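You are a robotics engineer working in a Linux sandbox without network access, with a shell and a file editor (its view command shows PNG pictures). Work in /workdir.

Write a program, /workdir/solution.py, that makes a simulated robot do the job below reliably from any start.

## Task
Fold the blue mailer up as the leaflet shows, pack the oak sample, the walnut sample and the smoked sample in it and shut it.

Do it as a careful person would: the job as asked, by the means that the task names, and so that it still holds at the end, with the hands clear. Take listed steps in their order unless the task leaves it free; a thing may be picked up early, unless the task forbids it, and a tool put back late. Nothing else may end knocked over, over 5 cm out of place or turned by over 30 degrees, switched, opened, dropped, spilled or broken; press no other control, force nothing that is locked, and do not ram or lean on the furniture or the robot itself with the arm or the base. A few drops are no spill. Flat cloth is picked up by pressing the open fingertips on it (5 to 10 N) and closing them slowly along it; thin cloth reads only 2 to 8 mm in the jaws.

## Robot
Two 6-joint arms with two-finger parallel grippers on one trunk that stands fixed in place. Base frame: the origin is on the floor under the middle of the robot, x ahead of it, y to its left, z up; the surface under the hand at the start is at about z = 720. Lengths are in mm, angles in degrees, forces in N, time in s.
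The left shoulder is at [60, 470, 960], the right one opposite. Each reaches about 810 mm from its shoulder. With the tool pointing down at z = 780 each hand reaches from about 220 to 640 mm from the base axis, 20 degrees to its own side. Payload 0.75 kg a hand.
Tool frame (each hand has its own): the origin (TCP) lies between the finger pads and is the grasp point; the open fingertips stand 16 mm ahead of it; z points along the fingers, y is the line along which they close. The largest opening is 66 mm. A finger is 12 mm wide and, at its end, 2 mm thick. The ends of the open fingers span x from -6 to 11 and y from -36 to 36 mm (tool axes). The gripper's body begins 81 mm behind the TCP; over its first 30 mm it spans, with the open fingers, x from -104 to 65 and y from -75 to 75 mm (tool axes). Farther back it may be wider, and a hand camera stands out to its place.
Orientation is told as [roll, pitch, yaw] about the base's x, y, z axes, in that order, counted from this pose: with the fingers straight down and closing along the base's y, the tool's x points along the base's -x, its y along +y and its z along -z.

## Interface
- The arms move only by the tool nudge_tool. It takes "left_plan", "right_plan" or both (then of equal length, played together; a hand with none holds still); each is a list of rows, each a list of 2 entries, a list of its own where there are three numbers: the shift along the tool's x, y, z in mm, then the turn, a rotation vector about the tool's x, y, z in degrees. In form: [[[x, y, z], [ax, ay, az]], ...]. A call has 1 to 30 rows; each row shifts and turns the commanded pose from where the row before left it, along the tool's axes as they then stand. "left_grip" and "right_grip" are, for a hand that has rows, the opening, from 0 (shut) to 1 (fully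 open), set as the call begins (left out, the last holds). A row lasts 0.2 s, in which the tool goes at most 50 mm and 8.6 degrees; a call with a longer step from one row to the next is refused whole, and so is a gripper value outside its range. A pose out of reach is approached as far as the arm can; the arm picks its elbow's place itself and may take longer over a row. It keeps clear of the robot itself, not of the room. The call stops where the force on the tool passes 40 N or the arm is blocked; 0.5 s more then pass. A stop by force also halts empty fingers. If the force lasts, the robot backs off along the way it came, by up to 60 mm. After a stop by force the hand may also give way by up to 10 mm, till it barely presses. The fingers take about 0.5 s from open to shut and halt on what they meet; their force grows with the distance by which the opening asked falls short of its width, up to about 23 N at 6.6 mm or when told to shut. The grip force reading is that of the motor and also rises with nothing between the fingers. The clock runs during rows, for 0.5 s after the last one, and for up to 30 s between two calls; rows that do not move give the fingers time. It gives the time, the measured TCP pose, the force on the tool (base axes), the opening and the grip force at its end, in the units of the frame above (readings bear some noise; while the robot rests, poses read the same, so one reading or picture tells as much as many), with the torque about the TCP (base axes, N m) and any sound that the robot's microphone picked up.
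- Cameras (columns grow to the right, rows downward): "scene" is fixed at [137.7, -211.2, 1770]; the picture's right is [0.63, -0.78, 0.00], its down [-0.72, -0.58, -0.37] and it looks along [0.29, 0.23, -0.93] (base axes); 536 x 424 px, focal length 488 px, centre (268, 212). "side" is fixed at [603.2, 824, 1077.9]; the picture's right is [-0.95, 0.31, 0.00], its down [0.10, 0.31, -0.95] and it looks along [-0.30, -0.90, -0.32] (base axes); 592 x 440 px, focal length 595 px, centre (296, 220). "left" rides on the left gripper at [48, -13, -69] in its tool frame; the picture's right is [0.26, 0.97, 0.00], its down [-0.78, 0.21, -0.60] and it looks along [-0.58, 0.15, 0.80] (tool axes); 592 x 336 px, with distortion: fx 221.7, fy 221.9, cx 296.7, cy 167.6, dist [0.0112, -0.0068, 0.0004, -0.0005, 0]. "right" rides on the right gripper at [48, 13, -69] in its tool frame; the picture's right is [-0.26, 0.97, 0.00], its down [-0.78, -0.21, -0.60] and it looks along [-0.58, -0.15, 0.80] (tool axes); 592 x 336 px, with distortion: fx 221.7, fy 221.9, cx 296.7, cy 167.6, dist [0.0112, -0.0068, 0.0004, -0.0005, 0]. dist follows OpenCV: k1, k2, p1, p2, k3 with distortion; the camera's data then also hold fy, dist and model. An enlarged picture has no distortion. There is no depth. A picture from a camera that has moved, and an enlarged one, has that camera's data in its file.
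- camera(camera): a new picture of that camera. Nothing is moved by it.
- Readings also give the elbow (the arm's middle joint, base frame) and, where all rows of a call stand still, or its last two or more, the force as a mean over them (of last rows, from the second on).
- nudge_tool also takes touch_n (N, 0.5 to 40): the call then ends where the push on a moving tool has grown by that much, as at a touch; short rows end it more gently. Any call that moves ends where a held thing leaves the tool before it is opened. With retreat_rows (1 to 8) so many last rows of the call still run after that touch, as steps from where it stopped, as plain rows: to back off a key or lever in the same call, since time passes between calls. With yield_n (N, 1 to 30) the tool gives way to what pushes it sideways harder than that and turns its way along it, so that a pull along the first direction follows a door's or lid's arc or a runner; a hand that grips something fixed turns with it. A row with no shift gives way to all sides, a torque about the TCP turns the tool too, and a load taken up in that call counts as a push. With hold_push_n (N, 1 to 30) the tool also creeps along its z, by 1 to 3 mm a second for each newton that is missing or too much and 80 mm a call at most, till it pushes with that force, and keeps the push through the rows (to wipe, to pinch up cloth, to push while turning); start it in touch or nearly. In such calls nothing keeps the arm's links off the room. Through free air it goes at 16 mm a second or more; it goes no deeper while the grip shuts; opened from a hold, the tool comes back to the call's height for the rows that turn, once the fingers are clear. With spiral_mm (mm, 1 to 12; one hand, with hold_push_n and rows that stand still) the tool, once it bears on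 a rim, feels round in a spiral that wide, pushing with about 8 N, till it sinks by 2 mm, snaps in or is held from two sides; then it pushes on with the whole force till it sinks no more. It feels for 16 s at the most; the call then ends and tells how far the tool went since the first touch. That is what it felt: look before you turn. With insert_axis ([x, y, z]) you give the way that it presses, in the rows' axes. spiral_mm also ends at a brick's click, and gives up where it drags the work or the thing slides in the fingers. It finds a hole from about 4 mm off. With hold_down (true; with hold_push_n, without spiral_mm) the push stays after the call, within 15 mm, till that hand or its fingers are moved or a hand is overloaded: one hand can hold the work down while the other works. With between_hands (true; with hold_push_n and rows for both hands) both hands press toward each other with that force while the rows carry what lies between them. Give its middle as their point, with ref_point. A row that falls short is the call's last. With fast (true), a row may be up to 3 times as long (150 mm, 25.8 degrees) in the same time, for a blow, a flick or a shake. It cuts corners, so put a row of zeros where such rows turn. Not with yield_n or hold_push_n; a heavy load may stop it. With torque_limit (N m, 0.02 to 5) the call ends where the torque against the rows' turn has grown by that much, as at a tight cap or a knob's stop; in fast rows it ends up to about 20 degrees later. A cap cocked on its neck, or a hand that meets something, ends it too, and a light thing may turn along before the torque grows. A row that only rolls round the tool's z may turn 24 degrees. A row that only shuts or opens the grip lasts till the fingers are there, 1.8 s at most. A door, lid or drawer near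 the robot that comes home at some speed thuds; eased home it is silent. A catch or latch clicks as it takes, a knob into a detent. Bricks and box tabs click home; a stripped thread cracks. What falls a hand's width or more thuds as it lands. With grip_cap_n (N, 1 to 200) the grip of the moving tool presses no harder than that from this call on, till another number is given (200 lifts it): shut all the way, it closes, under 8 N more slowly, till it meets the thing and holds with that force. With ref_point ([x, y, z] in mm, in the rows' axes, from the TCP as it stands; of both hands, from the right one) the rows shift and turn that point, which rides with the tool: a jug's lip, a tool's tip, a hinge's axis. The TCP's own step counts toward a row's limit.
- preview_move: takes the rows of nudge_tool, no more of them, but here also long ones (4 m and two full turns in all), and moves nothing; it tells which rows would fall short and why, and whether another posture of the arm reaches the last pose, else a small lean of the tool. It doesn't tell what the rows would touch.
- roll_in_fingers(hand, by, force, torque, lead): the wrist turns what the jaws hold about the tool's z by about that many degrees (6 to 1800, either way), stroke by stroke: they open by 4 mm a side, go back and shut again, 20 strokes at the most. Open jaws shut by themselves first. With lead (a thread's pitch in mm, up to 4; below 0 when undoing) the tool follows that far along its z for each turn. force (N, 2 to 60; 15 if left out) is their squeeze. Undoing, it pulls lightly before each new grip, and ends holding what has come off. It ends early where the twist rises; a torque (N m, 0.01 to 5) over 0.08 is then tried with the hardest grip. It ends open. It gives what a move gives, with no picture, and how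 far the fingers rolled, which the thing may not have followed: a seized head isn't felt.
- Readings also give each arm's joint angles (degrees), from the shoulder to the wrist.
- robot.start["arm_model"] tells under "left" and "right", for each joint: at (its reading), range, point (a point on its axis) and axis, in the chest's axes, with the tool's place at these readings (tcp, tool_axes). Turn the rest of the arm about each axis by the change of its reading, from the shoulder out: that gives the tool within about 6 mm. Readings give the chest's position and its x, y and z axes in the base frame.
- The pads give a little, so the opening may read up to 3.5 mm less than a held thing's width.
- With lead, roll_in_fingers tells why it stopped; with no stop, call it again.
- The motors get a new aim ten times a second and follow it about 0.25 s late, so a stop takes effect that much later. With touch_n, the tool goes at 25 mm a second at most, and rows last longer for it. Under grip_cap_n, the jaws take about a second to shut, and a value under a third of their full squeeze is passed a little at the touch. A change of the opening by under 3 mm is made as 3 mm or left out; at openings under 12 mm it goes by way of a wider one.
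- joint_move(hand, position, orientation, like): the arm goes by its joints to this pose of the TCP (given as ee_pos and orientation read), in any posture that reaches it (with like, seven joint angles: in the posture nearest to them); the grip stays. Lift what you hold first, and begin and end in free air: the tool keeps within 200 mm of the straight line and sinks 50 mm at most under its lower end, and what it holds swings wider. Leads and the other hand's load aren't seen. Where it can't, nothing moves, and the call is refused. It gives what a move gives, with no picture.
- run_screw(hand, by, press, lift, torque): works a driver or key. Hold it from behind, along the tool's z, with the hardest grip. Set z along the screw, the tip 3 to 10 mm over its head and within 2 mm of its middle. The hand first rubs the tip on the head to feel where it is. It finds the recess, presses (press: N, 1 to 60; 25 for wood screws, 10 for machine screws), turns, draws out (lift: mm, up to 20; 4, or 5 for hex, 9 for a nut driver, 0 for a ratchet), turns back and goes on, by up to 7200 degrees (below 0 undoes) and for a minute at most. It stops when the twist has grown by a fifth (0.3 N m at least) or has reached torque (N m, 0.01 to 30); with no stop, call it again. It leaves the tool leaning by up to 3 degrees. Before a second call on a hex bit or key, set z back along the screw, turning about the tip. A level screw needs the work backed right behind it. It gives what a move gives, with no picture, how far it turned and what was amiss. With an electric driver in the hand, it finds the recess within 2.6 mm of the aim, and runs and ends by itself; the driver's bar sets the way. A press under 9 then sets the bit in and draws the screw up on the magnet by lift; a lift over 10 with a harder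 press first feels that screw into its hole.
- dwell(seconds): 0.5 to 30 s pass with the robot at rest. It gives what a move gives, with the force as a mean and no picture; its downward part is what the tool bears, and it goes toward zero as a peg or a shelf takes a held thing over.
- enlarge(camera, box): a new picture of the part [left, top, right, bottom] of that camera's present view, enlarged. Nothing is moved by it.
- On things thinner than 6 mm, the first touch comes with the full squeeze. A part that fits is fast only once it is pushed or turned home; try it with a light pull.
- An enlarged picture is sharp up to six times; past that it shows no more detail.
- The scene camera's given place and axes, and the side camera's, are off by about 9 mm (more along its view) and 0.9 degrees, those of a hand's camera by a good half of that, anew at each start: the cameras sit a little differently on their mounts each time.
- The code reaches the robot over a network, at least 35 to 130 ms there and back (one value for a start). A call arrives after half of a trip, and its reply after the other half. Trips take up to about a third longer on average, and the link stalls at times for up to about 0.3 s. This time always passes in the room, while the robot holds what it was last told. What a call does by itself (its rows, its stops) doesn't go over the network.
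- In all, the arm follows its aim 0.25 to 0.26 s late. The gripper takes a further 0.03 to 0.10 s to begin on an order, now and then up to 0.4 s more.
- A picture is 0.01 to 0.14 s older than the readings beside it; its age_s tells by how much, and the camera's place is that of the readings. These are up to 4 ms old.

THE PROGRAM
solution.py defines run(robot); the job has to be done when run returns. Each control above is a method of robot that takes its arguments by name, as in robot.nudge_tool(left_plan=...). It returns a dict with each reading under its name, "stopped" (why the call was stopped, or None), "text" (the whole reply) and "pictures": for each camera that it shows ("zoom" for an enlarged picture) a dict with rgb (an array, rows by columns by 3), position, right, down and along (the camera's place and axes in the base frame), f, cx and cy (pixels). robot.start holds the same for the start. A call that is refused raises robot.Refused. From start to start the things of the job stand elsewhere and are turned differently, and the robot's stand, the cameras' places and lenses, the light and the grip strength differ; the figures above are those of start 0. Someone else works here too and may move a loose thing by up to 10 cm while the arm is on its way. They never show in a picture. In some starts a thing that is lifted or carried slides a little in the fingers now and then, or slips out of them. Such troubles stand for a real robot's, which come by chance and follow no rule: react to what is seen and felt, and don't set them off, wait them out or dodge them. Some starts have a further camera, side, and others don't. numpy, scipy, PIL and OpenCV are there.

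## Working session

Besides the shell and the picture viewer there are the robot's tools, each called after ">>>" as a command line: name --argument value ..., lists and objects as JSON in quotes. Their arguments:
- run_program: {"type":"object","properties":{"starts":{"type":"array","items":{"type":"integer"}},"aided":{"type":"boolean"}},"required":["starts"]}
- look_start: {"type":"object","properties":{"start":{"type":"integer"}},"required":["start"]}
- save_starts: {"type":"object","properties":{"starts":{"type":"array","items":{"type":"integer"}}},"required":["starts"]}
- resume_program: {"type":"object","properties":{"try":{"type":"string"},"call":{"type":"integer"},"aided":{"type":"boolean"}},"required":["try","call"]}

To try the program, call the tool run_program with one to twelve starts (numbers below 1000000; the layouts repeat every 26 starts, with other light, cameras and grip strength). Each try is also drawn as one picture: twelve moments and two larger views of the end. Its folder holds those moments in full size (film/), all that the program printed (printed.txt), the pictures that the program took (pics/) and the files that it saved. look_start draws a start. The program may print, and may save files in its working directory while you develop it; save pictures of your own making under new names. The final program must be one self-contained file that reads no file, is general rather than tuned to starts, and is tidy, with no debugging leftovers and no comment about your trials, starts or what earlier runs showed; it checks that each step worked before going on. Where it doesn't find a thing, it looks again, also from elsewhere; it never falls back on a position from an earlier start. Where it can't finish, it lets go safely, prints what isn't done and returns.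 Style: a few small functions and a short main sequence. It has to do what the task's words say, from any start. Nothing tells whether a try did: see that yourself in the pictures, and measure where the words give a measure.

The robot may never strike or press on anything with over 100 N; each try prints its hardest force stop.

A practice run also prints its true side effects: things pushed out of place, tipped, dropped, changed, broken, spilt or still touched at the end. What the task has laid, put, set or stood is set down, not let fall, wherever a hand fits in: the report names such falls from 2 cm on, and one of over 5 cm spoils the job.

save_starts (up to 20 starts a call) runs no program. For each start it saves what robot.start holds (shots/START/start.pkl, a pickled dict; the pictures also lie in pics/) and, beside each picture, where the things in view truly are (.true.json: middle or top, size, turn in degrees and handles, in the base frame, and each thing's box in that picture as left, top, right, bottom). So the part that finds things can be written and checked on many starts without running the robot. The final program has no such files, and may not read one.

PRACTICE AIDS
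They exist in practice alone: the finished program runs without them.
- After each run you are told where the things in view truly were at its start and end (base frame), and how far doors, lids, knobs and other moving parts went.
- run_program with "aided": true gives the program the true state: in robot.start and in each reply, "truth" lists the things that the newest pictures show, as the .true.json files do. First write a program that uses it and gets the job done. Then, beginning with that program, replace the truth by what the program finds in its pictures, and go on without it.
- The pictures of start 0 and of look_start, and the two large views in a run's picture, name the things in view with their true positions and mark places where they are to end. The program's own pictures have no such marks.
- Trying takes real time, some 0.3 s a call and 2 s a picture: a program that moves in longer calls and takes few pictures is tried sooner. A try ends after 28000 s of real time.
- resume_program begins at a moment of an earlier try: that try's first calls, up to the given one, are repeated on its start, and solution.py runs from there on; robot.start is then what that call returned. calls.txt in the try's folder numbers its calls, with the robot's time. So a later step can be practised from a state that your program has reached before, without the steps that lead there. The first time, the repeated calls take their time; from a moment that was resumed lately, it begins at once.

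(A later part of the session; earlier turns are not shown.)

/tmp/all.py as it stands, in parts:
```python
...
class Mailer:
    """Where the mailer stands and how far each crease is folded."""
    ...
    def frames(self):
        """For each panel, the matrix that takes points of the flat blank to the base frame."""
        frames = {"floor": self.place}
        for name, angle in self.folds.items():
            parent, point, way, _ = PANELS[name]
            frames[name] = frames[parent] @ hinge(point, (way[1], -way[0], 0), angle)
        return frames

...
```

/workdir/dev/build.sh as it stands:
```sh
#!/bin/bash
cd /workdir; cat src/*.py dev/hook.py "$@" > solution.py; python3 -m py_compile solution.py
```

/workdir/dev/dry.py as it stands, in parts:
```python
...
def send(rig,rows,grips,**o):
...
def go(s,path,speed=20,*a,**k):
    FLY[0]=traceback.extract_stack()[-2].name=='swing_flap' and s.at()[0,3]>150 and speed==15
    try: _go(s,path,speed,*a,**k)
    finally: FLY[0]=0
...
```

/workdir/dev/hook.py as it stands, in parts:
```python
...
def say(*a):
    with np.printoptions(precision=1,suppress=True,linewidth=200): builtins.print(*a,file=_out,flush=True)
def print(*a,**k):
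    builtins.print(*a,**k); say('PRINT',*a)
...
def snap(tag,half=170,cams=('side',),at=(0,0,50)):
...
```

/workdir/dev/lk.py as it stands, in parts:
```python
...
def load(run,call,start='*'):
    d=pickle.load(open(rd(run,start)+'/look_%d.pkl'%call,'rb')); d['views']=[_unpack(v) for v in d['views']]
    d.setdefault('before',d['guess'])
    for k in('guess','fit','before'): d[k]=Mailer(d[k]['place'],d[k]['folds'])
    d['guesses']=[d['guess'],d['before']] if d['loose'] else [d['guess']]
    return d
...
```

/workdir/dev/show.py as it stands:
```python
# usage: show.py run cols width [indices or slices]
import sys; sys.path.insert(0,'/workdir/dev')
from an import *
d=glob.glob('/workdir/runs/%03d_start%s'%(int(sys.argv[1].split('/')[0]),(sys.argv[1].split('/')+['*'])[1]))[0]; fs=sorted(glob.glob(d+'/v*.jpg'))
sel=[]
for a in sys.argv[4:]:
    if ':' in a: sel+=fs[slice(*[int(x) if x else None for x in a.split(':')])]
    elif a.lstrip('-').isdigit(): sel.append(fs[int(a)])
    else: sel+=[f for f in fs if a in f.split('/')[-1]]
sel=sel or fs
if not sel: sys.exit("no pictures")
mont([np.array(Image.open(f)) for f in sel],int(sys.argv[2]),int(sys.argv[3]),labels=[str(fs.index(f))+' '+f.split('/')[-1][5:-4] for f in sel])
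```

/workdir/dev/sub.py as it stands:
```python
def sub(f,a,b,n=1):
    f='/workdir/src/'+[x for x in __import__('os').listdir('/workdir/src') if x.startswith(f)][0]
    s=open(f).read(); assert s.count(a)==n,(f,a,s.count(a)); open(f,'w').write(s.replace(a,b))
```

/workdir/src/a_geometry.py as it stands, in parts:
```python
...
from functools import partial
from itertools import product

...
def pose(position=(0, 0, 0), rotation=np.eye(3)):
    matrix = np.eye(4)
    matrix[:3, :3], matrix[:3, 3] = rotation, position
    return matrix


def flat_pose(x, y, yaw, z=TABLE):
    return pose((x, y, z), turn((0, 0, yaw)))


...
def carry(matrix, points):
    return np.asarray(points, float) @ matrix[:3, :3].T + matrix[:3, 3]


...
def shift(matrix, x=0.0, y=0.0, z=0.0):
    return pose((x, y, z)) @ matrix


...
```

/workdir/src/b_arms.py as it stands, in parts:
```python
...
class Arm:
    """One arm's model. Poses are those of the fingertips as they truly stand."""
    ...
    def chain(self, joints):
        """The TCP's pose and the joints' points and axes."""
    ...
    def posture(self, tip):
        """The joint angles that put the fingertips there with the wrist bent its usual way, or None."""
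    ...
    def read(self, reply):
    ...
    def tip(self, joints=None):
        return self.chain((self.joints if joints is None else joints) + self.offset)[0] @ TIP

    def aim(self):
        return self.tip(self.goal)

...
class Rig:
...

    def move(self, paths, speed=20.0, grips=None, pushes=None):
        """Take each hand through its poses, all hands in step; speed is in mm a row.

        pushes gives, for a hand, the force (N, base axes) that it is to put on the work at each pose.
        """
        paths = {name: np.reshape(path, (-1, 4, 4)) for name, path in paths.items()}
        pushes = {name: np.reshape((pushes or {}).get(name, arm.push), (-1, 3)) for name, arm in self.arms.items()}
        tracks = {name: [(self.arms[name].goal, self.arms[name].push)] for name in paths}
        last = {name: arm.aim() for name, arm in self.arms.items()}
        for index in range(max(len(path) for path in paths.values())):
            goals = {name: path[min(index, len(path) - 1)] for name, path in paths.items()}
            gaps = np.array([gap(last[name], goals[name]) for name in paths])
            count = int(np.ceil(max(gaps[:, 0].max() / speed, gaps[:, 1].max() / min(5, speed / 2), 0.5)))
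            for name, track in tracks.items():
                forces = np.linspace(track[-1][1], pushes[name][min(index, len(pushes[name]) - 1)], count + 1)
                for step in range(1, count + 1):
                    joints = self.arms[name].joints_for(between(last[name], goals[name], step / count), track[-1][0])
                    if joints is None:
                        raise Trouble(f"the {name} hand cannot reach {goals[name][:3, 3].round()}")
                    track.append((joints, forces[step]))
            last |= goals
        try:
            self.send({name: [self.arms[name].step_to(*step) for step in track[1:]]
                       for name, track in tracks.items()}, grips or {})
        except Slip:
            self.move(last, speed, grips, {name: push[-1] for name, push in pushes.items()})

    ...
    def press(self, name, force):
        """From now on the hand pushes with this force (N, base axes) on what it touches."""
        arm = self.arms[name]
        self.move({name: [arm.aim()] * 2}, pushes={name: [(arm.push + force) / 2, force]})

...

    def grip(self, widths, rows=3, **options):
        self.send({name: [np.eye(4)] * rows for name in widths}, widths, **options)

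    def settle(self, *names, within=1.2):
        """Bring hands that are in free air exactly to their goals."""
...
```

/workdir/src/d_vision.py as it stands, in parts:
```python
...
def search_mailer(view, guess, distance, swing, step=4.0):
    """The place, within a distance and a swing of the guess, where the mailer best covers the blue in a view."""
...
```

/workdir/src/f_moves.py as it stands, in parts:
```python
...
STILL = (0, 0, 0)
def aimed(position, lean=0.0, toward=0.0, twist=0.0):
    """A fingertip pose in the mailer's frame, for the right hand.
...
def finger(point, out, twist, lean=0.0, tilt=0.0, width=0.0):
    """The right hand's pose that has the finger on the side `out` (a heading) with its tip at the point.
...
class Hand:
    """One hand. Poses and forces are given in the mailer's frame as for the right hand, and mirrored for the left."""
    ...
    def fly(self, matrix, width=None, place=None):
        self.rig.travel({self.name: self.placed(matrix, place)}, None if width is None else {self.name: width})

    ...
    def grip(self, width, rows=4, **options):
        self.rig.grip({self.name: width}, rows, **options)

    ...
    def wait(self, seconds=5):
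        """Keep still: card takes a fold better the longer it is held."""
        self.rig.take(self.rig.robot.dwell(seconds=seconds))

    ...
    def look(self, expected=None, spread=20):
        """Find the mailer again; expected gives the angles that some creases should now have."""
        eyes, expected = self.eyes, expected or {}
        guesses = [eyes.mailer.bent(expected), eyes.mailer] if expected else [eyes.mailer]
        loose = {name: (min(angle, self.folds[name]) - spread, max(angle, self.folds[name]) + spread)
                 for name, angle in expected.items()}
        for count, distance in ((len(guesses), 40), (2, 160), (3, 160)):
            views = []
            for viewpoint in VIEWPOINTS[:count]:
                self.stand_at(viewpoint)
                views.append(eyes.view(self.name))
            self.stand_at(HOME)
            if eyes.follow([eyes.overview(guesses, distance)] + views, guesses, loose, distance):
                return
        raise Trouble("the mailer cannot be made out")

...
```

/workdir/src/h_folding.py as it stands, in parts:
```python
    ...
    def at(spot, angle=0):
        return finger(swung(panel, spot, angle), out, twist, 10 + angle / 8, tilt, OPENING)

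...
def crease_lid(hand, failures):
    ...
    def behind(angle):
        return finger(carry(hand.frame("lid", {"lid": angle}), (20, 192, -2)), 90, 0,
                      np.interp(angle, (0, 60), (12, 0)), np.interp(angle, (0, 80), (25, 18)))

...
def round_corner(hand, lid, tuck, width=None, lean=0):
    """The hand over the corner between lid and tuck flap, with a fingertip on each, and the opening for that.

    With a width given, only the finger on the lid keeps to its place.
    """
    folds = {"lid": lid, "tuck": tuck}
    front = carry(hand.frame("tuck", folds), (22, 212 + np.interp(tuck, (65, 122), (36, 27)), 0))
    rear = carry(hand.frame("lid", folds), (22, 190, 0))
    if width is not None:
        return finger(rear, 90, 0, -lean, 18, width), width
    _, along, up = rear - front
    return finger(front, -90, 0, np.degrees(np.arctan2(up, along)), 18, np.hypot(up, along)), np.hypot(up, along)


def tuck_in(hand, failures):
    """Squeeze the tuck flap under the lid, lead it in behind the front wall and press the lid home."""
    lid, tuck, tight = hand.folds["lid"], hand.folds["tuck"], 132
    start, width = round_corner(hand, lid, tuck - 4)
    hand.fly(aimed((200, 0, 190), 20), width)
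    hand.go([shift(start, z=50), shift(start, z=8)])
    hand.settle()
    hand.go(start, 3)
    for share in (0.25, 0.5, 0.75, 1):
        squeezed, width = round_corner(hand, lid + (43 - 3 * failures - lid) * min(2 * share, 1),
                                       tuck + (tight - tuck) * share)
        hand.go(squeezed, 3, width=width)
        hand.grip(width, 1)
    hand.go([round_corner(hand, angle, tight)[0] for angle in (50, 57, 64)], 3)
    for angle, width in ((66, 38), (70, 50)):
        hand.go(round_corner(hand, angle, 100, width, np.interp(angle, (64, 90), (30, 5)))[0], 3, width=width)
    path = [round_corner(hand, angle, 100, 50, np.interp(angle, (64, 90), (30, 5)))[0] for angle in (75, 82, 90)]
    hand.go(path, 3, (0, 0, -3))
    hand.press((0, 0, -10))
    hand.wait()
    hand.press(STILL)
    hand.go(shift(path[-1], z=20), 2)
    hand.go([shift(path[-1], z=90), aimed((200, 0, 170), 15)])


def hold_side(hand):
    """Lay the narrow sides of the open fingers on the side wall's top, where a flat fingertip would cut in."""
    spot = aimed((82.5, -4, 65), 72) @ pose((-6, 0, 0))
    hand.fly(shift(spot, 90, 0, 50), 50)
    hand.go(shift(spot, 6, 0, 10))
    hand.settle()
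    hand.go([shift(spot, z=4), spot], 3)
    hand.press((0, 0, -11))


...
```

```bash
cd /workdir; cat > dev/s1.py <<'E'
exec(open('/workdir/dev/sub.py').read())
sub('b','''    def move(self, paths, speed=20.0, grips=None, pushes=None):''','''    def move(self, paths, speed=20.0, grips=None, pushes=None, **options):''')
sub('b','''                       for name, track in tracks.items()}, grips or {})
        except Slip:''','''                       for name, track in tracks.items()}, grips or {}, **options)
        except Slip:''')
sub('b','''    def grip(self, widths, rows=3, **options):
        self.send({name: [np.eye(4)] * rows for name in widths}, widths, **options)
''','''    def grip(self, name, width, rows, **options):
        self.move({name: [self.arms[name].aim()] * rows}, grips={name: width}, **options)
''')
sub('f','''self.rig.grip({self.name: width}, rows, **options)''','''self.rig.grip(self.name, width, rows, **options)''')
sub('h','''        hand.go(squeezed, 3, width=width)
        hand.grip(width, 1)
''','''        hand.go([squeezed] * 2, 3, width=width)
''')
E
python3 dev/s1.py; grep -n "rig.grip" src/*.py; python3 dev/dry.py 10 11 11 | tail; cat src/d_vision.py | sed -n '/^def search_mailer/,$p'
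```

```text
src/f_moves.py:96:        self.rig.grip(self.name, width, rows, **options)
shut_lid>tuck_in[hand.go([squeezed] * 2, 3, width=width)] card -4 right cam/tuck
shut_lid>tuck_in[hand.go([round_corner(hand, angle, tight)[] card -5 right cam/tuck
shut_lid>tuck_in[hand.go(round_corner(hand, angle, 100, wid] card -2 right cam/tuck
shut_lid>tuck_in[hand.go(path, 3, (0, 0, -3))] card -12 right rail/tuck
shut_lid>tuck_in[hand.press((0, 0, -10))] card -11 right rail/tuck
shut_lid>tuck_in[hand.press(STILL)] card -11 right rail/tuck
shut_lid>tuck_in[hand.go(shift(path[-1], z=20), 2)] card -12 right rail/tuck
shut_lid>tuck_in[hand.go([shift(path[-1], z=90), aimed((200] card -5 right cam/tuck
let_up>home[self.fly(HOME, OPENING, BENCH)] card -4 left f+/left wing
end 131s 41
def search_mailer(view, guess, distance, swing, step=4.0):
    """The place, within a distance and a swing of the guess, where the mailer best covers the blue in a view."""
    eye, middle, half = view.camera[:3, 3], guess.place[:3, 3] + (0, 0, CARD), 80
    grid = level_grid(middle, step * (distance // step + half), step)
    evidence, best = blue_evidence(*view.at(cv2.GaussianBlur(view.blue, (0, 0), 0.7), grid)), (-np.inf,)
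    for yaw in yaw_of(guess.place) + np.arange(-swing, swing + 1, 3):
        shape = np.zeros((2 * half + 1,) * 2, np.float32)
        for corners in Mailer(flat_pose(*middle[:2], yaw), guess.folds).corners():
            cast = eye + (corners - eye) * (eye[2] - middle[2]) / (eye[2] - corners[:, 2:])
            cv2.fillPoly(shape, [np.round((cast - middle)[:, :2] / step + half).astype(np.int32)], 1)
        _, score, _, (column, row) = cv2.minMaxLoc(cv2.matchTemplate(evidence, shape, cv2.TM_CCORR))
        best = max(best, (score, *grid[row + half, column + half, :2], yaw))
    return Mailer(flat_pose(*best[1:]), guess.folds)


def refine(views, guess, names, reach, locked=()):
    """Fit the mailer's place and the named panels' creases to the views, whose cameras drift till they agree."""
    creases = [name for name in names if name != "floor" and name not in locked]
    start = np.r_[guess.place[:2, 3], yaw_of(guess.place), [guess.folds[name] for name in creases],
                  np.zeros(2 * len(views))]
    slack = np.r_[15, 15, 4, [3] * len(creases), [1.0] * 2 * len(views)]

    def mailer(x):
        return Mailer(flat_pose(*x[:3]), guess.folds | dict(zip(creases, x[3:])))

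    def misses(x, edges, scale):
        frames, drifts = mailer(x).frames(), x[3 + len(creases):].reshape(-1, 2)
        return np.concatenate([0.5 * robust(own.misses(frames, drift=drift), scale)
                               for own, drift in zip(edges, drifts)] + [(x - start) / slack])

    best = start
    for near in np.geomspace(reach, 3, int(np.log(reach / 3) / 0.45) + 2):
        edges = [Edges(view, mailer(best), near, names) for view in views]
        best = least_squares(misses, best, max_nfev=5, x_scale=slack, args=(edges, near / 4)).x
    for view, drift in zip(views, best[3 + len(creases):].reshape(-1, 2)):
        view.camera = view.camera @ pose((*-drift, 0))
    return mailer(best)


def tally(views, mailer, names=PANELS, within=2.5):
    """How many points of the named panels' outlines lie on an edge in the views, and how many should."""
    return sum(Edges(view, mailer, 1.5 * within, names).tally(mailer.frames(), within) for view in views)


def overlap(view, mailer):
    """How much blue the mailer covers in a view, less what it covers that is not blue, in square mm."""
    shape = np.zeros(view.card.shape, np.uint8)
    for corners in mailer.corners():
        cv2.fillPoly(shape, [view.pixels(corners).round().astype(np.int32)], 1)
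    return view.card[shape > 0].sum() * (gap(view.camera, mailer.place)[0] / view.focal[0]) ** 2


def support(views, mailer, names=PANELS, within=2.5):
    return tally(views, mailer, names, within) @ (1, -0.4) + sum(overlap(view, mailer) for view in views) / 100


def scan_crease(views, mailer, name, panels, low, high):
    """Fold a crease to the angle between low and high at which the given panels best meet the edges in the views."""
    _, pivot, way, _ = PANELS[name]
    radius = max(((PANELS[panel][3] - pivot[:2]) @ way[:2]).max() for panel in panels)
    angles = np.arange(low, min(high, 93) if name == "lid" else high, np.degrees(3.5 / max(radius, 50)))
    return mailer.bent({name: max(angles, key=lambda angle: support(views, mailer.bent({name: angle}), panels, 3)
                                  - 0.02 * abs(angle - mailer.folds[name]))})


def fit_mailer(views, guesses, loose, locked, distance):
    """The views, made to agree, and the mailer that they show. loose gives, for some creases, a span of angles."""
    fits = []
    for start in (*guesses, search_mailer(views[0], guesses[0], distance, distance / 4)):
        own = [copy(view) for view in views]
        mailer = refine(own, start, hanging_on("floor", loose), 10, locked)
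        for name in (name for name in PANELS if name in loose):
            mailer = scan_crease(own, mailer, name, hanging_on(name, loose), *loose[name])
        fits.append((own, refine(own, mailer, list(PANELS), 7, locked)))
        matched, shown = tally(*fits[-1])
        if matched > 0.85 * shown:
            break
    return max(fits, key=lambda fit: support(*fit))


# ---------------------------------------------------------------- seeing the samples

# Each wood against the table: brightness, red over green and green over blue as logarithms, and their spread.
WOODS = {"oak": ((0.37, 0.07, 0.25), (0.13, 0.1, 0.18)),
         "walnut": ((-0.15, 0.32, 0.22), (0.2, 0.07, 0.09)),
         "smoked": ((-0.25, 0.12, 0.09), (0.2, 0.045, 0.05))}
SAMPLE = np.array([84.0, 40.0, 16.0])
LABEL = (19.5, 36, 23)                                  # its middle along the sample, its length and its width


def edge_field(view, grid):
    """At each point of a level grid, the way of the edge that is seen there, as a vector at twice its angle."""
    rgb, seen = view.at(cv2.GaussianBlur(view.rgb, (0, 0), 0.6), grid)
    step = grid[0, 1, 0] - grid[0, 0, 0]
    shades = cv2.GaussianBlur(np.log(rgb + 20), (0, 0), max(0.6, 1.2 / step))
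    down, right = np.gradient(shades, axis=(0, 1)) / np.float32(max(step, 1.5) ** 0.5 * step ** 0.5)
    field = np.dstack([(right ** 2 - down ** 2).mean(axis=2), (2 * right * down).mean(axis=2)])
    return field * (seen / ((right ** 2 + down ** 2).mean(axis=2) + 0.012 ** 2))[..., None], seen


def sample_pattern(yaw, step):
    """The edge field of a sample's top with its label, which counts for half as much."""
    half = int(52 / step)
    x, y, _ = (level_grid((0, 0, 0), half * step, step) @ turn((0, 0, yaw))).transpose(2, 0, 1)
    pattern = np.zeros(x.shape)
    for middle, length, width, weight in ((0, *SAMPLE[:2], 1), (*LABEL, 0.5)):
        along, aside = np.abs(x - middle) - length / 2, np.abs(y) - width / 2
        pattern += weight * (np.clip(1 - np.abs(along) / step, 0, 1) * (aside < -2) * 1.5
                             - np.clip(1 - np.abs(aside) / step, 0, 1) * (along < -2))
    return (pattern[..., None] * heading(2 * yaw)[:2] / np.abs(pattern).sum()).astype(np.float32)


def match_samples(view, middle, half, step, yaws):
    """Poses of sample tops on a level square, each with how well it fits (1 at most), the best first."""
    grid = level_grid(middle, half + int(52 / step) * step, step)
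    field = edge_field(view, grid)[0].astype(np.float32)
    scores = np.array([cv2.matchTemplate(field, sample_pattern(yaw, step), cv2.TM_CCORR) for yaw in yaws])
    best, rim = scores.max(axis=0), int(52 / step)
    peaks = np.argwhere((best == ndimage.maximum_filter(best, int(50 / step))) & (best > 0.3))
    return sorted(((best[row, column], flat_pose(*grid[row + rim, column + rim, :2],
                                                 yaws[scores[:, row, column].argmax()], middle[2]))
                   for row, column in peaks), key=lambda peak: -peak[0])


def wood_costs(view, top):
    """How unlike each wood a sample's top looks, against what lies round it."""
    wood, around = (np.log(np.median(view.at(view.rgb, carry(top, points)[None])[0][0], axis=0) + 5) for points in (
        block(range(-34, -5, 4), range(-12, 13, 4), (0,)), block(range(-60, 61, 6), (-36, 36), (0,))))
    red, green, blue = wood - around
    return np.array([0.5 * np.sum((((green, red - green, green - blue) - np.array(usual)) / spread) ** 2)
                     for usual, spread in WOODS.values()])


def find_samples(views, woods):
    """The tops of those of the named samples that the views show on the table."""
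    matches = sorted(((score, top, view) for view in views for y in (-260, 260) for score, top in
                      match_samples(view, (430, y, TABLE + SAMPLE[2]), 260, 2.5, np.arange(0, 360, 7.5))
                      if score > 0.5), key=lambda match: -match[0])
    tops, costs = [], []
    for score, top, view in matches:
        cost = wood_costs(view, top)[[list(WOODS).index(wood) for wood in woods]] - 25 * (score - 0.5)
        if cost.min() < 5 and all(gap(top, other)[0] > 42 for other in tops):
            tops.append(top)
            costs.append(np.minimum(cost, 5))
    pairs = zip(*linear_sum_assignment(np.reshape(costs, (-1, len(woods)))))
    return {woods[column]: tops[row] for row, column in pairs if costs[row][column] < 5}


def measure_sample(view, top, distance):
    """The exact pose of a sample's top that lies within a distance of the given one, or None."""
    matches = [match for score, match in match_samples(view, top[:3, 3], distance, 2.5, np.arange(0, 360, 7.5))
               if score > 0.5]
    if not matches:
        return None
    rough = min(matches, key=lambda match: gap(match, top)[0])
    fine = match_samples(view, rough[:3, 3], 5, 1.0, yaw_of(rough) + np.arange(-6, 6.1, 1.5))
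    return fine[0][1] if fine else rough


def bare_room(views, grid):
    """For each point of a grid on the table, how far round it the views show the table to be bare."""
    bare = np.zeros(grid.shape[:2], bool)
    for view in views:
        field, seen = edge_field(view, grid)
        bare |= ndimage.binary_erosion(seen & (np.linalg.norm(field, axis=2) < 0.75), iterations=3)
    return ndimage.distance_transform_edt(bare) * (grid[0, 1, 0] - grid[0, 0, 0])
```

```bash
cd /workdir; cat > dev/s1.py <<'E'
exec(open('/workdir/dev/sub.py').read())
sub('f','''((len(guesses), 40), (2, 160), (3, 160))''','''((len(guesses), 40), (2, 160), (3, 160), (3, 360))''')
E
python3 dev/s1.py; cat > dev/x.py <<'E'
SNAP=False
RESUME=(59,758,56)
_go=Hand.go
def _go2(self,*a,**k):
    _go(self,*a,**k)
    f=traceback.extract_stack()[-2]
    if f.name=='tuck_in':
        arm=self.arm
        with np.printoptions(precision=2,suppress=True,linewidth=200): builtins.print(_S['spy'].calls,'goal',arm.goal.round(0),'err',(arm.joints-arm.goal).round(1),'trim',arm.trim.round(1),'drive',arm.drive.round(1),'z %.1f w %.0f'%((arm.tip()-arm.aim())[2,3],arm.width),file=_out)
        snap('t',100,at=(0,-20,85))
Hand.go=_go2
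E
dev/build.sh dev/x.py
```

```text
(no output)
```

>>> resume_program --try "059_start56" --call 758 --aided true

```text
start 56: the program ran to its end; ended at 1839 s after 54 calls; force stops 0; side effects: none; picture: runs/062_start56/film.png
truly, at the start (base frame, mm): blue mailer middle [311.0, -6.0, 721.0], turned -100.0 degrees; oak sample middle [375.0, 255.0, 728.0], turned 140.0 degrees; blue mailer inside top [315.0, -6.0, 723.0], turned -100.0 degrees; walnut sample middle [494.0, 227.0, 728.0], turned 91.0 degrees; smoked sample middle [617.0, -228.0, 728.0], turned -7.0 degrees; blue mailer left inner wall middle [344.0, 177.0, 721.0], turned to -0.0 degrees (shut 90.0, open 0.0); blue mailer left wall top middle [338.0, 145.0, 721.0], turned to -0.0 degrees (shut 90.0, open 0.0); six-sided core middle [458.0, 485.0, 798.0], turned -90.0 degrees; steel collar middle [373.0, 420.0, 725.0], turned 180.0 degrees; blue mailer left outer wall middle [332.0, 111.0, 721.0], turned to -0.0 degrees (shut 90.0, open 0.0); blue mailer left back ear middle [409.0, 86.0, 721.0], turned to 0.0 degrees (shut 90.0, open 0.0); brass wing nut middle [298.0, 418.0, 730.0], turned -20.0 degrees; blue mailer left lid wing middle [489.0, 63.0, 721.0], turned to 0.0 degrees (shut 90.0, open 0.0); blue mailer left front ear middle [251.0, 114.0, 721.0], turned to -0.0 degrees (shut 90.0, open 0.0); peg block middle [458.0, 485.0, 740.0], turned -90.0 degrees; end disc middle [373.0, 490.0, 726.0], turned -180.0 degrees
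truly, at the end (base frame, mm): blue mailer middle [317.0, 33.0, 721.0], turned -134.0 degrees; oak sample middle [338.0, 49.0, 731.0], turned -43.0 degrees; blue mailer inside top [320.0, 30.0, 723.0], turned -134.0 degrees; walnut sample middle [302.0, 6.0, 731.0], turned -42.0 degrees; smoked sample middle [319.0, 26.0, 747.0], turned -39.0 degrees; blue mailer left wall top middle [376.0, 94.0, 782.0], turned to 94.9 degrees (shut 90.0, open 0.0); blue mailer left lid wing middle [393.0, 69.0, 832.0], turned to 86.9 degrees (shut 90.0, open 0.0); blue mailer left front ear middle [355.0, 114.0, 751.0], turned to 89.4 degrees (shut 90.0, open 0.0); blue mailer left outer wall middle [378.0, 97.0, 752.0], turned to 89.6 degrees (shut 90.0, open 0.0); blue mailer left inner wall middle [374.0, 92.0, 752.0], turned to 84.4 degrees (shut 90.0, open 0.0); blue mailer right lid wing middle [285.0, -43.0, 833.0], turned to 89.9 degrees (shut 90.0, open 0.0); steel collar middle [373.0, 420.0, 725.0], turned 180.0 degrees; brass wing nut middle [298.0, 418.0, 730.0], turned -20.0 degrees; blue mailer left back ear middle [397.0, 74.0, 751.0], turned to 89.4 degrees (shut 90.0, open 0.0); blue mailer tuck flap middle [336.0, 14.0, 892.0], turned to 68.6 degrees (shut 90.0, open 0.0); blue mailer front wall middle [280.0, 68.0, 752.0], turned to 89.8 degrees (shut 90.0, open 0.0)
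truly, parts that move: blue mailer left inner wall turns from 90 (shut) to 0 (open) degrees: -0 at the start, -0 to 109.5 on the way, 84.4 at the end; blue mailer left wall top turns from 90 (shut) to 0 (open) degrees: -0 at the start, -0.8 to 98.5 on the way, 94.9 at the end; blue mailer left outer wall turns from 90 (shut) to 0 (open) degrees: -0 at the start, -0.5 to 90.4 on the way, 89.6 at the end; blue mailer left back ear turns from 90 (shut) to 0 (open) degrees: 0 at the start, -34.1 to 151.7 on the way, 89.4 at the end; blue mailer left lid wing turns from 90 (shut) to 0 (open) degrees: 0 at the start, 0 to 154 on the way, 86.9 at the end; blue mailer left front ear turns from 90 (shut) to 0 (open) degrees: -0 at the start, -39.5 to 154.6 on the way, 89.4 at the end; blue mailer right inner wall turns from 90 (shut) to 0 (open) degrees: -0 at the start, -0 to 109.4 on the way, 98.5 at the end; blue mailer right wall top turns from 90 (shut) to 0 (open) degrees: -0 at the start, -0.3 to 98.3 on the way, 80.8 at the end
Stopped, because the mailer cannot be made out. Not done: shutting the lid
```

```bash
cd /workdir; cut -c1-200 runs/062_start56/log.txt | sed -e 's/  */ /g; s/[bf]w=[0-9]* //g; s/[lr][bf]e=[0-9]* //g; s/[lr]i*w*=[0-9]* //g; s/[lr]ow*=[0-9]* //g;s/[lr]t=[0-9]* //g'; grep -E "hold_side|crease_lid:|tuck_in" runs/062_start56/all.txt | cut -d'|' -f2 | uniq | sed -n '5,40p' | paste - -; python3 dev/show.py 062/56 4 480 _t
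```

```text
== #758 t1694 real 0 step 11 shutting the lid
#766 t1708 look ok E(382,0,-90.0) front=90 back=90 tuck=68 | 418/516 0.8s
 T(373,-3,-89.0 tilt 1) llwt=95 rtf=69
#766 t1708 right crease_lid 0
 hold err [ 5. 6.7 -6.5] F [ 2.3 -1.7 3.6]
#779 t1749 look FAIL E(367,39,-97.1) front=90 back=91 lid=49 tuck=72 | 39/463 3.3s lid 6/126 tuck 4/53
 T(311,31,-134.0 tilt 0) llwt=95 rtf=69
#784 t1763 look FAIL E(336,21,-134.5) front=90 back=88 lid=29 tuck=82 | 133/492 3.4s lid 60/132 tuck 10/20
 T(312,31,-134.0 tilt 0) llwt=95 rtf=69
#792 t1786 look FAIL E(337,19,-134.0) front=90 back=89 lid=24 tuck=49 | 174/736 4.4s lid 74/157 tuck 8/58
 T(313,31,-134.0 tilt 0) llwt=95 rtf=69
#800 t1810 look FAIL E(330,26,-133.3) front=90 back=89 lid=10 tuck=58 | 253/663 4.6s lid 36/91 tuck 63/72
 T(314,31,-133.0 tilt 0) llwt=95 rtf=69
PRINT Stopped, because the mailer cannot be made out. Not done: shutting the lid
== end #812 t1839 real 111
 L  at[-77,-7,69] err[1.1,-0.7,-1.4] push[0,0,-11] F[2,-1,14] w49.9 	 L  at[-71,-18,68] err[6.9,-11.7,-2.4] push[0,0,-11] F[1,-3,16] w49.3 
```

View /workdir/dev/a.png

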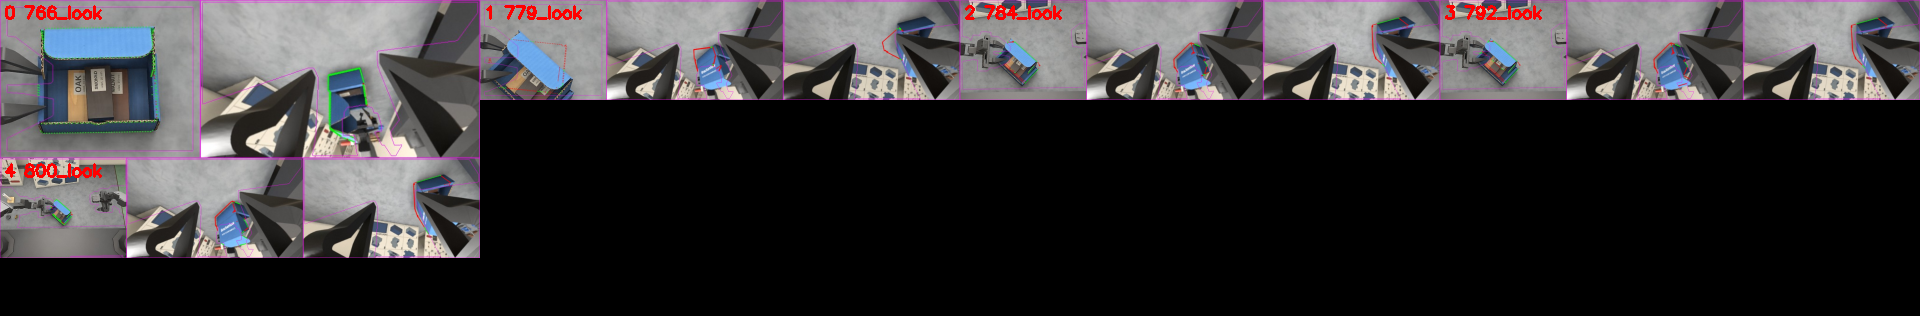

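```bash
cd /workdir; cat > dev/x.py <<'E'
SNAP=False
RESUME=(59,796,62)
def test(hand,tag):
    say(tag,'tip',hand.at()[:3,3])
    hand.press(STILL); say('   unloaded',hand.at()[:3,3]); a=hand.at(); hand.go(shift(a,z=22),6); snap(tag,120,at=(-83,-12,64))
def FIRST(left,right):
    test(left,'asis')
    for force in (3,7,14,20):
        spot = finger((83, -12, 66.5), 0, -90, 70)
        left.go(shift(spot, 6, 0, 10)); left.settle(); left.go([shift(spot, z=4), spot], 3); left.press((0,0,-force)); left.wait(10)
        test(left,'f%d'%force)
UPTO=0
E
dev/build.sh dev/x.py
```

```text
(no output)
```

>>> resume_program --try "059_start62" --call 796 --aided true

```text
start 62: the program ran to its end; ended at 1819 s after 35 calls; force stops 0; side effects: post box left roll is still touched; picture: runs/063_start62/film.png
truly, at the start (base frame, mm): blue mailer middle [310.0, 129.0, 721.0], turned -94.0 degrees; oak sample middle [543.0, 409.0, 728.0], turned 69.0 degrees; blue mailer inside top [314.0, 129.0, 723.0], turned -94.0 degrees; walnut sample middle [563.0, 271.0, 728.0], turned 120.0 degrees; smoked sample middle [517.0, -205.0, 728.0], turned 41.0 degrees; blue mailer right inner wall middle [298.0, -56.0, 721.0], turned to -0.0 degrees (shut 90.0, open 0.0); blue mailer right wall top middle [300.0, -23.0, 721.0], turned to -0.0 degrees (shut 90.0, open 0.0); blue mailer right outer wall middle [303.0, 11.0, 721.0], turned to -0.0 degrees (shut 90.0, open 0.0); blue mailer right front ear middle [223.0, 28.0, 721.0], turned to -0.0 degrees (shut 90.0, open 0.0); blue mailer right back ear middle [384.0, 17.0, 721.0], turned to 0.0 degrees (shut 90.0, open 0.0); blue mailer front wall middle [229.0, 135.0, 721.0], turned to 0.0 degrees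 (shut 90.0, open 0.0); blue mailer right lid wing middle [466.0, 20.0, 721.0], turned to 0.0 degrees (shut 90.0, open 0.0); blue mailer back wall middle [392.0, 124.0, 721.0], turned to -0.0 degrees (shut 90.0, open 0.0); six-sided core middle [508.0, 535.0, 798.0], turned -90.0 degrees; brass wing nut middle [348.0, 468.0, 730.0], turned -20.0 degrees; blue mailer left inner wall middle [323.0, 315.0, 721.0], turned to -0.0 degrees (shut 90.0, open 0.0)
truly, at the end (base frame, mm): blue mailer middle [382.0, 14.0, 732.0], turned -83.0 degrees; walnut sample middle [386.0, -11.0, 738.0], turned -175.0 degrees; smoked sample middle [385.0, 15.0, 758.0], turned 7.0 degrees; blue mailer left wall top middle [372.0, 91.0, 803.0], turned to 80.3 degrees (shut 90.0, open 0.0); blue mailer left lid wing middle [371.0, 80.0, 813.0], turned to 92.6 degrees (shut 90.0, open 0.0); blue mailer left outer wall middle [372.0, 98.0, 773.0], turned to 89.6 degrees (shut 90.0, open 0.0); blue mailer left inner wall middle [372.0, 91.0, 774.0], turned to 98.9 degrees (shut 90.0, open 0.0); blue mailer lid middle [393.0, 5.0, 822.0], turned to 53.7 degrees (shut 90.0, open 0.0); blue mailer front wall middle [332.0, 4.0, 762.0], turned to 90.5 degrees (shut 90.0, open 0.0); blue mailer tuck flap middle [328.0, -6.0, 843.0], turned to 51.0 degrees (shut 90.0, open 0.0); blue mailer right lid wing middle [390.0, -71.0, 794.0], turned to 88.2 degrees (shut 90.0, open 0.0); blue mailer right inner wall middle [393.0, -70.0, 754.0], turned to 96.7 degrees (shut 90.0, open 0.0); blue mailer right wall top middle [393.0, -77.0, 783.0], turned to 82.5 degrees (shut 90.0, open 0.0); blue mailer right outer wall middle [393.0, -76.0, 752.0], turned to 89.6 degrees (shut 90.0, open 0.0); brass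 wing nut middle [348.0, 468.0, 730.0], turned -20.0 degrees; steel collar middle [423.0, 470.0, 725.0], turned 180.0 degrees
truly, parts that move: blue mailer right inner wall turns from 90 (shut) to 0 (open) degrees: -0 at the start, -0 to 96.8 on the way, 96.7 at the end; blue mailer right wall top turns from 90 (shut) to 0 (open) degrees: -0 at the start, -0 to 82.5 on the way, 82.5 at the end; blue mailer right outer wall turns from 90 (shut) to 0 (open) degrees: -0 at the start, -0 to 89.6 on the way, 89.6 at the end; blue mailer right front ear turns from 90 (shut) to 0 (open) degrees: -0 at the start, -0 to 89.5 on the way, 89.5 at the end; blue mailer right back ear turns from 90 (shut) to 0 (open) degrees: 0 at the start, 0 to 0 on the way, 0 at the end; blue mailer front wall turns from 90 (shut) to 0 (open) degrees: 0 at the start, 0 to 90.8 on the way, 90.5 at the end; blue mailer right lid wing turns from 90 (shut) to 0 (open) degrees: 0 at the start, 0 to 88.2 on the way, 88.2 at the end; blue mailer back wall turns from 90 (shut) to 0 (open) degrees: -0 at the start, -0 to 91 on the way, 91 at the end
The mailer is folded, packed and shut.
```

```bash
cd /workdir; cut -c1-200 runs/063_start62/log.txt | sed -e 's/  */ /g; s/ [bf]w=[0-9]*//g; s/ [lr][bf]e=[0-9]*//g'
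```

```text
asis tip [ 85.3 -10.7 64. ]
 unloaded [84.6 -9.5 64.9]
#799 snap asis T(385,7,-83.0 tilt 0) liw=84 llw=93 low=90 lwt=95 lid=54 riw=97 rlw=88 row=90 rwt=82 tf=51
 hold err [-0.4 1.3 -2.3] F [-1.6 2.1 4.2]
f3 tip [ 82.6 -10.7 64.2]
 unloaded [ 82. -10. 65.6]
#807 snap f3 T(385,7,-83.0 tilt 0) liw=84 llw=93 low=90 lwt=95 lid=54 riw=97 rlw=88 row=90 rwt=82 tf=51
 hold err [ 0.4 1.6 -2.5] F [0.2 1.1 9.8]
f7 tip [ 83.4 -10.4 64. ]
 unloaded [ 83. -11.3 64.2]
#815 snap f7 T(385,7,-83.0 tilt 0) liw=84 llw=93 low=90 lwt=95 lid=54 riw=97 rlw=88 row=90 rwt=82 tf=51
 hold err [-0.3 0.9 -2.6] F [ 0.2 0.1 17.4]
f14 tip [ 82.7 -11.1 63.9]
 unloaded [ 82.1 -10.4 65.7]
#824 snap f14 T(385,7,-83.0 tilt 0) liw=84 llw=93 low=90 lwt=95 lid=54 riw=97 rlw=88 row=90 rwt=82 tf=51
 hold err [-0.4 0.2 -2.9] F [-1.7 1.6 29. ]
f20 tip [ 82.6 -11.8 63.6]
 unloaded [ 81.4 -12. 65.3]
#831 snap f20 T(382,14,-83.0 tilt 7) liw=99 llw=93 low=90 lwt=80 lid=54 riw=97 rlw=88 row=90 rwt=82 tf=51
PRINT The mailer is folded, packed and shut.
== end #831 t1819 real 38
```

```bash
cd /workdir
cat > dev/s1.py <<'E'
exec(open('/workdir/dev/sub.py').read())
sub('h','''    """Lay the narrow sides of the open fingers on the side wall's top, where a flat fingertip would cut in."""
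    spot = aimed((82.5, -4, 65), 72) @ pose((-6, 0, 0))
    hand.fly(shift(spot, 90, 0, 50), 50)
''','''    """Lay the flank of a finger lightly on the side wall's top: pressed hard, it would cut in and stick."""
    spot = finger((84, -12, 66), 0, -90, 71)
    hand.fly(shift(spot, 90, 0, 50), 0)
''')
sub('h','''    hand.press((0, 0, -11))''','''    hand.press((0, 0, -8))''')
sub('h','''(20, 192, -2)), 90, 0,''','''(-20, 192, -2)), 90, 0,''')
sub('h','''(22, 212 + np.interp''','''(-15, 212 + np.interp''')
sub('h','''(22, 190, 0))''','''(-15, 190, 0))''')
sub('d','''    for start in (*guesses, search_mailer(views[0], guesses[0], distance, distance / 4)):
''','''    for start in chain(guesses, (search_mailer(views[0], guess, distance, distance / 4) for guess in guesses)):
''')
sub('a','''from itertools import product''','''from itertools import chain, product''')
E
python3 dev/s1.py; python3 dev/dry.py 10 11 11 | grep -v "card"; dev/build.sh dev/x.py;  cat > dev/x.py <<'E'
SNAP=False
RESUME=(59,758,56)
_go=Hand.go
def _go2(self,*a,**k):
    _go(self,*a,**k)
    f=traceback.extract_stack()[-2]
    if f.name=='tuck_in':
        arm=self.arm
        with np.printoptions(precision=2,suppress=True,linewidth=200): builtins.print(_S['spy'].calls,'goal',arm.goal.round(0),'err',(arm.joints-arm.goal).round(1),'trim',arm.trim.round(1),'drive',arm.drive.round(1),'z %.1f w %.0f'%((arm.tip()-arm.aim())[2,3],arm.width),file=_out)
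        snap('t',100,at=(0,-20,85))
Hand.go=_go2
E
dev/build.sh dev/x.py; cat > dev/lid.sh <<'E'
sed -n '/step 11/,$p' runs/$1/log.txt | cut -c1-260 | sed -E 's/ +/ /g; s/ ([bf]w|[lr][bf]e|[lr]iw?|[lr]ow?|[lr]t|front|back|rwt)=[0-9]*//g'
E
chmod +x dev/lid.sh
```

```text
== 11 shutting the lid 15s 3
!!! shut_lid>tuck_in[hand.go([shift(start, z=50), shift(start, ] the right hand cannot reach [355.  16. 911.]
tuck in: the right hand cannot reach [355.  16. 911.]
end 92s 30
```

>>> resume_program --try "059_start56" --call 758 --aided true

```text
start 56: the program ran to its end; ended at 1848 s after 66 calls; force stops 0; side effects: none; picture: runs/064_start56/film.png
truly, at the start (base frame, mm): blue mailer middle [311.0, -6.0, 721.0], turned -100.0 degrees; oak sample middle [375.0, 255.0, 728.0], turned 140.0 degrees; blue mailer inside top [315.0, -6.0, 723.0], turned -100.0 degrees; walnut sample middle [494.0, 227.0, 728.0], turned 91.0 degrees; smoked sample middle [617.0, -228.0, 728.0], turned -7.0 degrees; blue mailer left inner wall middle [344.0, 177.0, 721.0], turned to -0.0 degrees (shut 90.0, open 0.0); blue mailer left wall top middle [338.0, 145.0, 721.0], turned to -0.0 degrees (shut 90.0, open 0.0); six-sided core middle [458.0, 485.0, 798.0], turned -90.0 degrees; steel collar middle [373.0, 420.0, 725.0], turned 180.0 degrees; blue mailer left outer wall middle [332.0, 111.0, 721.0], turned to -0.0 degrees (shut 90.0, open 0.0); blue mailer left back ear middle [409.0, 86.0, 721.0], turned to 0.0 degrees (shut 90.0, open 0.0); brass wing nut middle [298.0, 418.0, 730.0], turned -20.0 degrees; blue mailer left lid wing middle [489.0, 63.0, 721.0], turned to 0.0 degrees (shut 90.0, open 0.0); blue mailer left front ear middle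 [251.0, 114.0, 721.0], turned to -0.0 degrees (shut 90.0, open 0.0); peg block middle [458.0, 485.0, 740.0], turned -90.0 degrees; end disc middle [373.0, 490.0, 726.0], turned -180.0 degrees
truly, at the end (base frame, mm): blue mailer middle [370.0, 7.0, 721.0], turned -90.0 degrees; oak sample middle [373.0, 34.0, 731.0], turned 0.0 degrees; blue mailer inside top [374.0, 7.0, 723.0], turned -90.0 degrees; walnut sample middle [373.0, -21.0, 731.0], turned 0.0 degrees; smoked sample middle [374.0, 5.0, 747.0], turned 3.0 degrees; blue mailer left lid wing middle [401.0, 84.0, 833.0], turned to 89.7 degrees (shut 90.0, open 0.0); blue mailer left wall top middle [370.0, 92.0, 782.0], turned to 94.3 degrees (shut 90.0, open 0.0); blue mailer right lid wing middle [402.0, -70.0, 833.0], turned to 90.0 degrees (shut 90.0, open 0.0); blue mailer right wall top middle [371.0, -78.0, 783.0], turned to 80.9 degrees (shut 90.0, open 0.0); blue mailer left outer wall middle [370.0, 95.0, 752.0], turned to 89.6 degrees (shut 90.0, open 0.0); blue mailer left front ear middle [341.0, 92.0, 751.0], turned to 89.4 degrees (shut 90.0, open 0.0); blue mailer left inner wall middle [370.0, 88.0, 752.0], turned to 85.0 degrees (shut 90.0, open 0.0); blue mailer right outer wall middle [371.0, -82.0, 752.0], turned to 89.6 degrees (shut 90.0, open 0.0); blue mailer right front ear middle [342.0, -78.0, 751.0], turned to 89.5 degrees (shut 90.0, open 0.0); blue mailer right inner wall middle [371.0, -75.0, 754.0], turned to 98.4 degrees (shut 90.0, open 0.0); steel collar middle [373.0, 420.0, 725.0], turned 180.0 degrees
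truly, parts that move: blue mailer left inner wall turns from 90 (shut) to 0 (open) degrees: -0 at the start, -0 to 98 on the way, 85 at the end; blue mailer left wall top turns from 90 (shut) to 0 (open) degrees: -0 at the start, -0 to 94.3 on the way, 94.3 at the end; blue mailer left outer wall turns from 90 (shut) to 0 (open) degrees: -0 at the start, -0 to 90.4 on the way, 89.6 at the end; blue mailer left back ear turns from 90 (shut) to 0 (open) degrees: 0 at the start, 0 to 0 on the way, 0 at the end; blue mailer left lid wing turns from 90 (shut) to 0 (open) degrees: 0 at the start, 0 to 89.9 on the way, 89.7 at the end; blue mailer left front ear turns from 90 (shut) to 0 (open) degrees: -0 at the start, -0 to 90 on the way, 89.4 at the end; blue mailer right lid wing turns from 90 (shut) to 0 (open) degrees: 90.1 at the start, 90 to 90.1 on the way, 90 at the end; blue mailer right wall top turns from 90 (shut) to 0 (open) degrees: 80.8 at the start, 80.8 to 80.9 on the way, 80.9 at the end
crease lid: the right hand cannot reach [458.  24. 861.]
crease lid: the right hand cannot reach [459.  26. 861.]
crease lid: the right hand cannot reach [459.  26. 861.]
crease lid: the right hand cannot reach [459.  26. 861.]
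Stopped, because the lid rests at 1 degrees. Not done: shutting the lid
```

```bash
cd /workdir; dev/lid.sh 064_start56; python3 dev/show.py 064/56 4 480 _t.
```

```text
== #758 t1694 real 0 step 11 shutting the lid
#765 t1705 look ok E(382,-1,-90.2) tuck=67 lw=91 rw=90 | 450/536 0.7s
 T(373,-3,-89.0 tilt 0) llw=90 lwt=85 tf=69
#765 t1705 right crease_lid 0
PRINT crease lid: the right hand cannot reach [458. 24. 861.]
#777 t1732 look ok E(382,1,-90.4) tuck=68 lw=92 rw=88 | 590/732 4.4s lid 133/162 tuck 154/191
 T(373,-3,-89.0 tilt 0) llw=90 lwt=90 rlw=90 tf=69
#777 t1732 right crease_lid 1
PRINT crease lid: the right hand cannot reach [459. 26. 861.]
#789 t1761 look ok E(382,1,-90.3) tuck=68 lw=92 rw=88 | 591/736 4.5s lid 136/162 tuck 154/192
 T(373,-3,-89.0 tilt 0) llw=90 lwt=91 rlw=90 tf=69
#789 t1761 right crease_lid 2
PRINT crease lid: the right hand cannot reach [459. 26. 861.]
#801 t1792 look ok E(382,1,-90.2) tuck=68 lw=92 rw=88 | 589/734 4.8s lid 136/162 tuck 154/190
 T(373,-3,-89.0 tilt 0) llw=90 lwt=91 rlw=90 tf=69
#801 t1792 right crease_lid 3
PRINT crease lid: the right hand cannot reach [459. 26. 861.]
#813 t1822 look ok E(382,1,-90.2) tuck=68 lw=92 rw=88 | 594/736 4.7s lid 132/160 tuck 153/191
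 T(373,-3,-89.0 tilt 0) llw=90 lwt=92 rlw=90 tf=69
PRINT Stopped, because the lid rests at 1 degrees. Not done: shutting the lid
== end #824 t1848 real 117
```

View /workdir/dev/a.png

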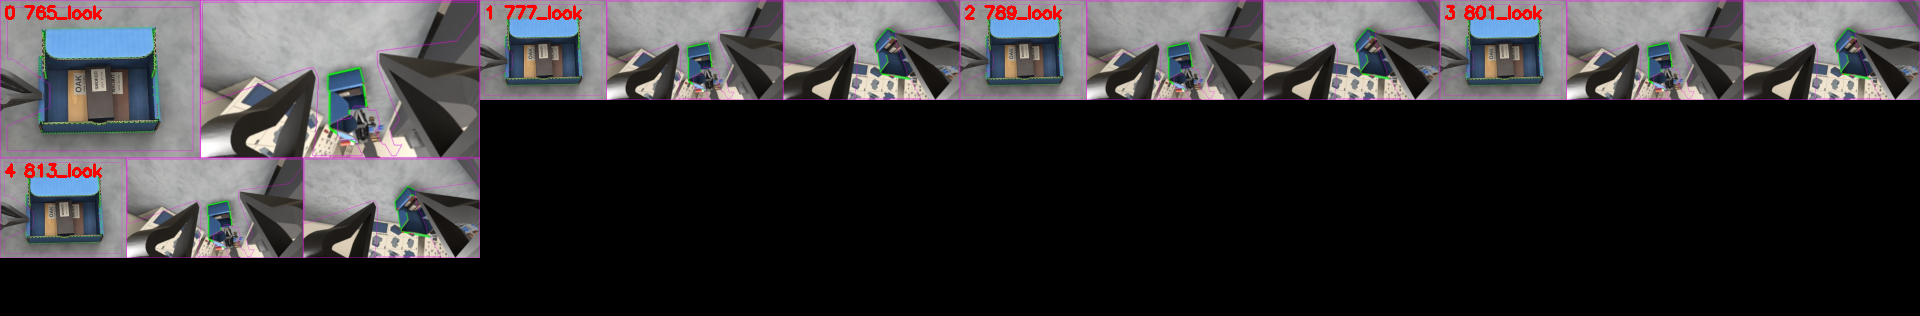

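```bash
cd /workdir; cat > dev/t5.py <<'E'
import sys,pickle; sys.path.insert(0,'/workdir/dev')
from lay import *
st=pickle.load(open('/workdir/shots/10/start.pkl','rb'))
arm=Arm('right',st)
def el(m,place):
    j=arm.posture(place@m); return '  --  ' if j is None else '%3.0f/%2.0f'%(j[2],j[4])
for place in (flat_pose(378,-2,-90),flat_pose(388,8,-85)):
  print(place[:2,3])
  for tilt in (18,25,32,40):
    o=''
    for u in (22,5,-10,-25):
        F=lambda p,**f: Mailer(np.eye(4),Mailer(np.eye(4)).folds|dict(back=90,**f)).frames()[p]
        a=finger(carry(F('lid',lid=-14),(u,192,-2)),90,0,12,tilt+7)
        front=carry(F('tuck',lid=45,tuck=63),(u,248,0)); rear=carry(F('lid',lid=45),(u,190,0)); _,al,up=rear-front
        b=shift(finger(front,-90,0,np.degrees(np.arctan2(up,al)),tilt,np.hypot(up,al)),z=50)
        front=carry(F('tuck',lid=64,tuck=132),(u,239,0)); rear=carry(F('lid',lid=64),(u,190,0)); _,al,up=rear-front
        c=finger(front,-90,0,np.degrees(np.arctan2(up,al)),tilt,np.hypot(up,al))
        o+=' | u%d %s %s %s'%(u,el(a,place),el(b,place),el(c,place))
    print(tilt,o)
E
python3 dev/t5.py
```

```text
[378.  -2.]
18  | u22  49/74  75/63 106/37 | u5  42/76  70/65 102/38 | u-10  34/79  66/67  98/38 | u-25  21/85  60/68  94/39
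25  | u22  59/66  82/55 111/33 | u5  53/68  78/56 107/33 | u-10  48/69  74/58 104/33 | u-25  42/71  70/59 100/33
32  | u22  66/60  89/49 116/32 | u5  62/61  85/49 112/31 | u-10  58/62  81/50 109/31 | u-25  53/62  78/51 105/30
40  | u22  74/56  95/43 119/35 | u5  70/56  92/43 116/34 | u-10  66/56  89/43 113/32 | u-25  62/56  85/43 109/31
[388.   8.]
18  | u22  27/86  68/68 106/33 | u5   --    63/69 102/33 | u-10   --    59/71  98/33 | u-25   --    53/73  95/34
25  | u22  43/75  76/60 111/29 | u5  35/77  72/61 107/29 | u-10  25/81  67/62 104/28 | u-25   --    63/64 100/28
32  | u22  52/68  82/54 114/29 | u5  47/69  78/54 111/28 | u-10  42/70  75/55 108/27 | u-25  35/72  71/56 104/26
40  | u22  61/63  89/49 117/33 | u5  57/63  85/49 114/31 | u-10  53/63  82/49 111/29 | u-25  48/64  79/49 108/28
```

```bash
cd /workdir; cat > dev/s1.py <<'E'
exec(open('/workdir/dev/sub.py').read())
sub('h','''(-20, 192, -2)), 90, 0,''','''(0, 192, -2)), 90, 0,''')
sub('h','''np.interp(angle, (0, 80), (25, 18)))''','''np.interp(angle, (0, 80), (36, 18)))''')
sub('h','''(-15, 212 + np.interp''','''(0, 212 + np.interp''')
sub('h','''(-15, 190, 0))''','''(0, 190, 0))''')
E
python3 dev/s1.py; python3 dev/dry.py 10 11 11 | grep -v "tuck_in.*card"; dev/build.sh dev/x.py
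```

```text
== 11 shutting the lid 15s 3
shut_lid>crease_lid[hand.go(behind(start))] card 2 right rail/tuck
shut_lid>crease_lid[hand.sweep(behind, start, top, 5, lambda a] card -12 right rail/tuck
shut_lid>crease_lid[hand.sweep(behind, top, 30, 6)] card -12 right rail/tuck
shut_lid>crease_lid[hand.go([shift(behind(30), 10, 10, 40), ai] card -0 right cam/tuck
!!! shut_lid>tuck_in[hand.go([shift(start, z=50), shift(start, ] the right hand cannot reach [355.   1. 911.]
tuck in: the right hand cannot reach [355.   1. 911.]
end 92s 30
```

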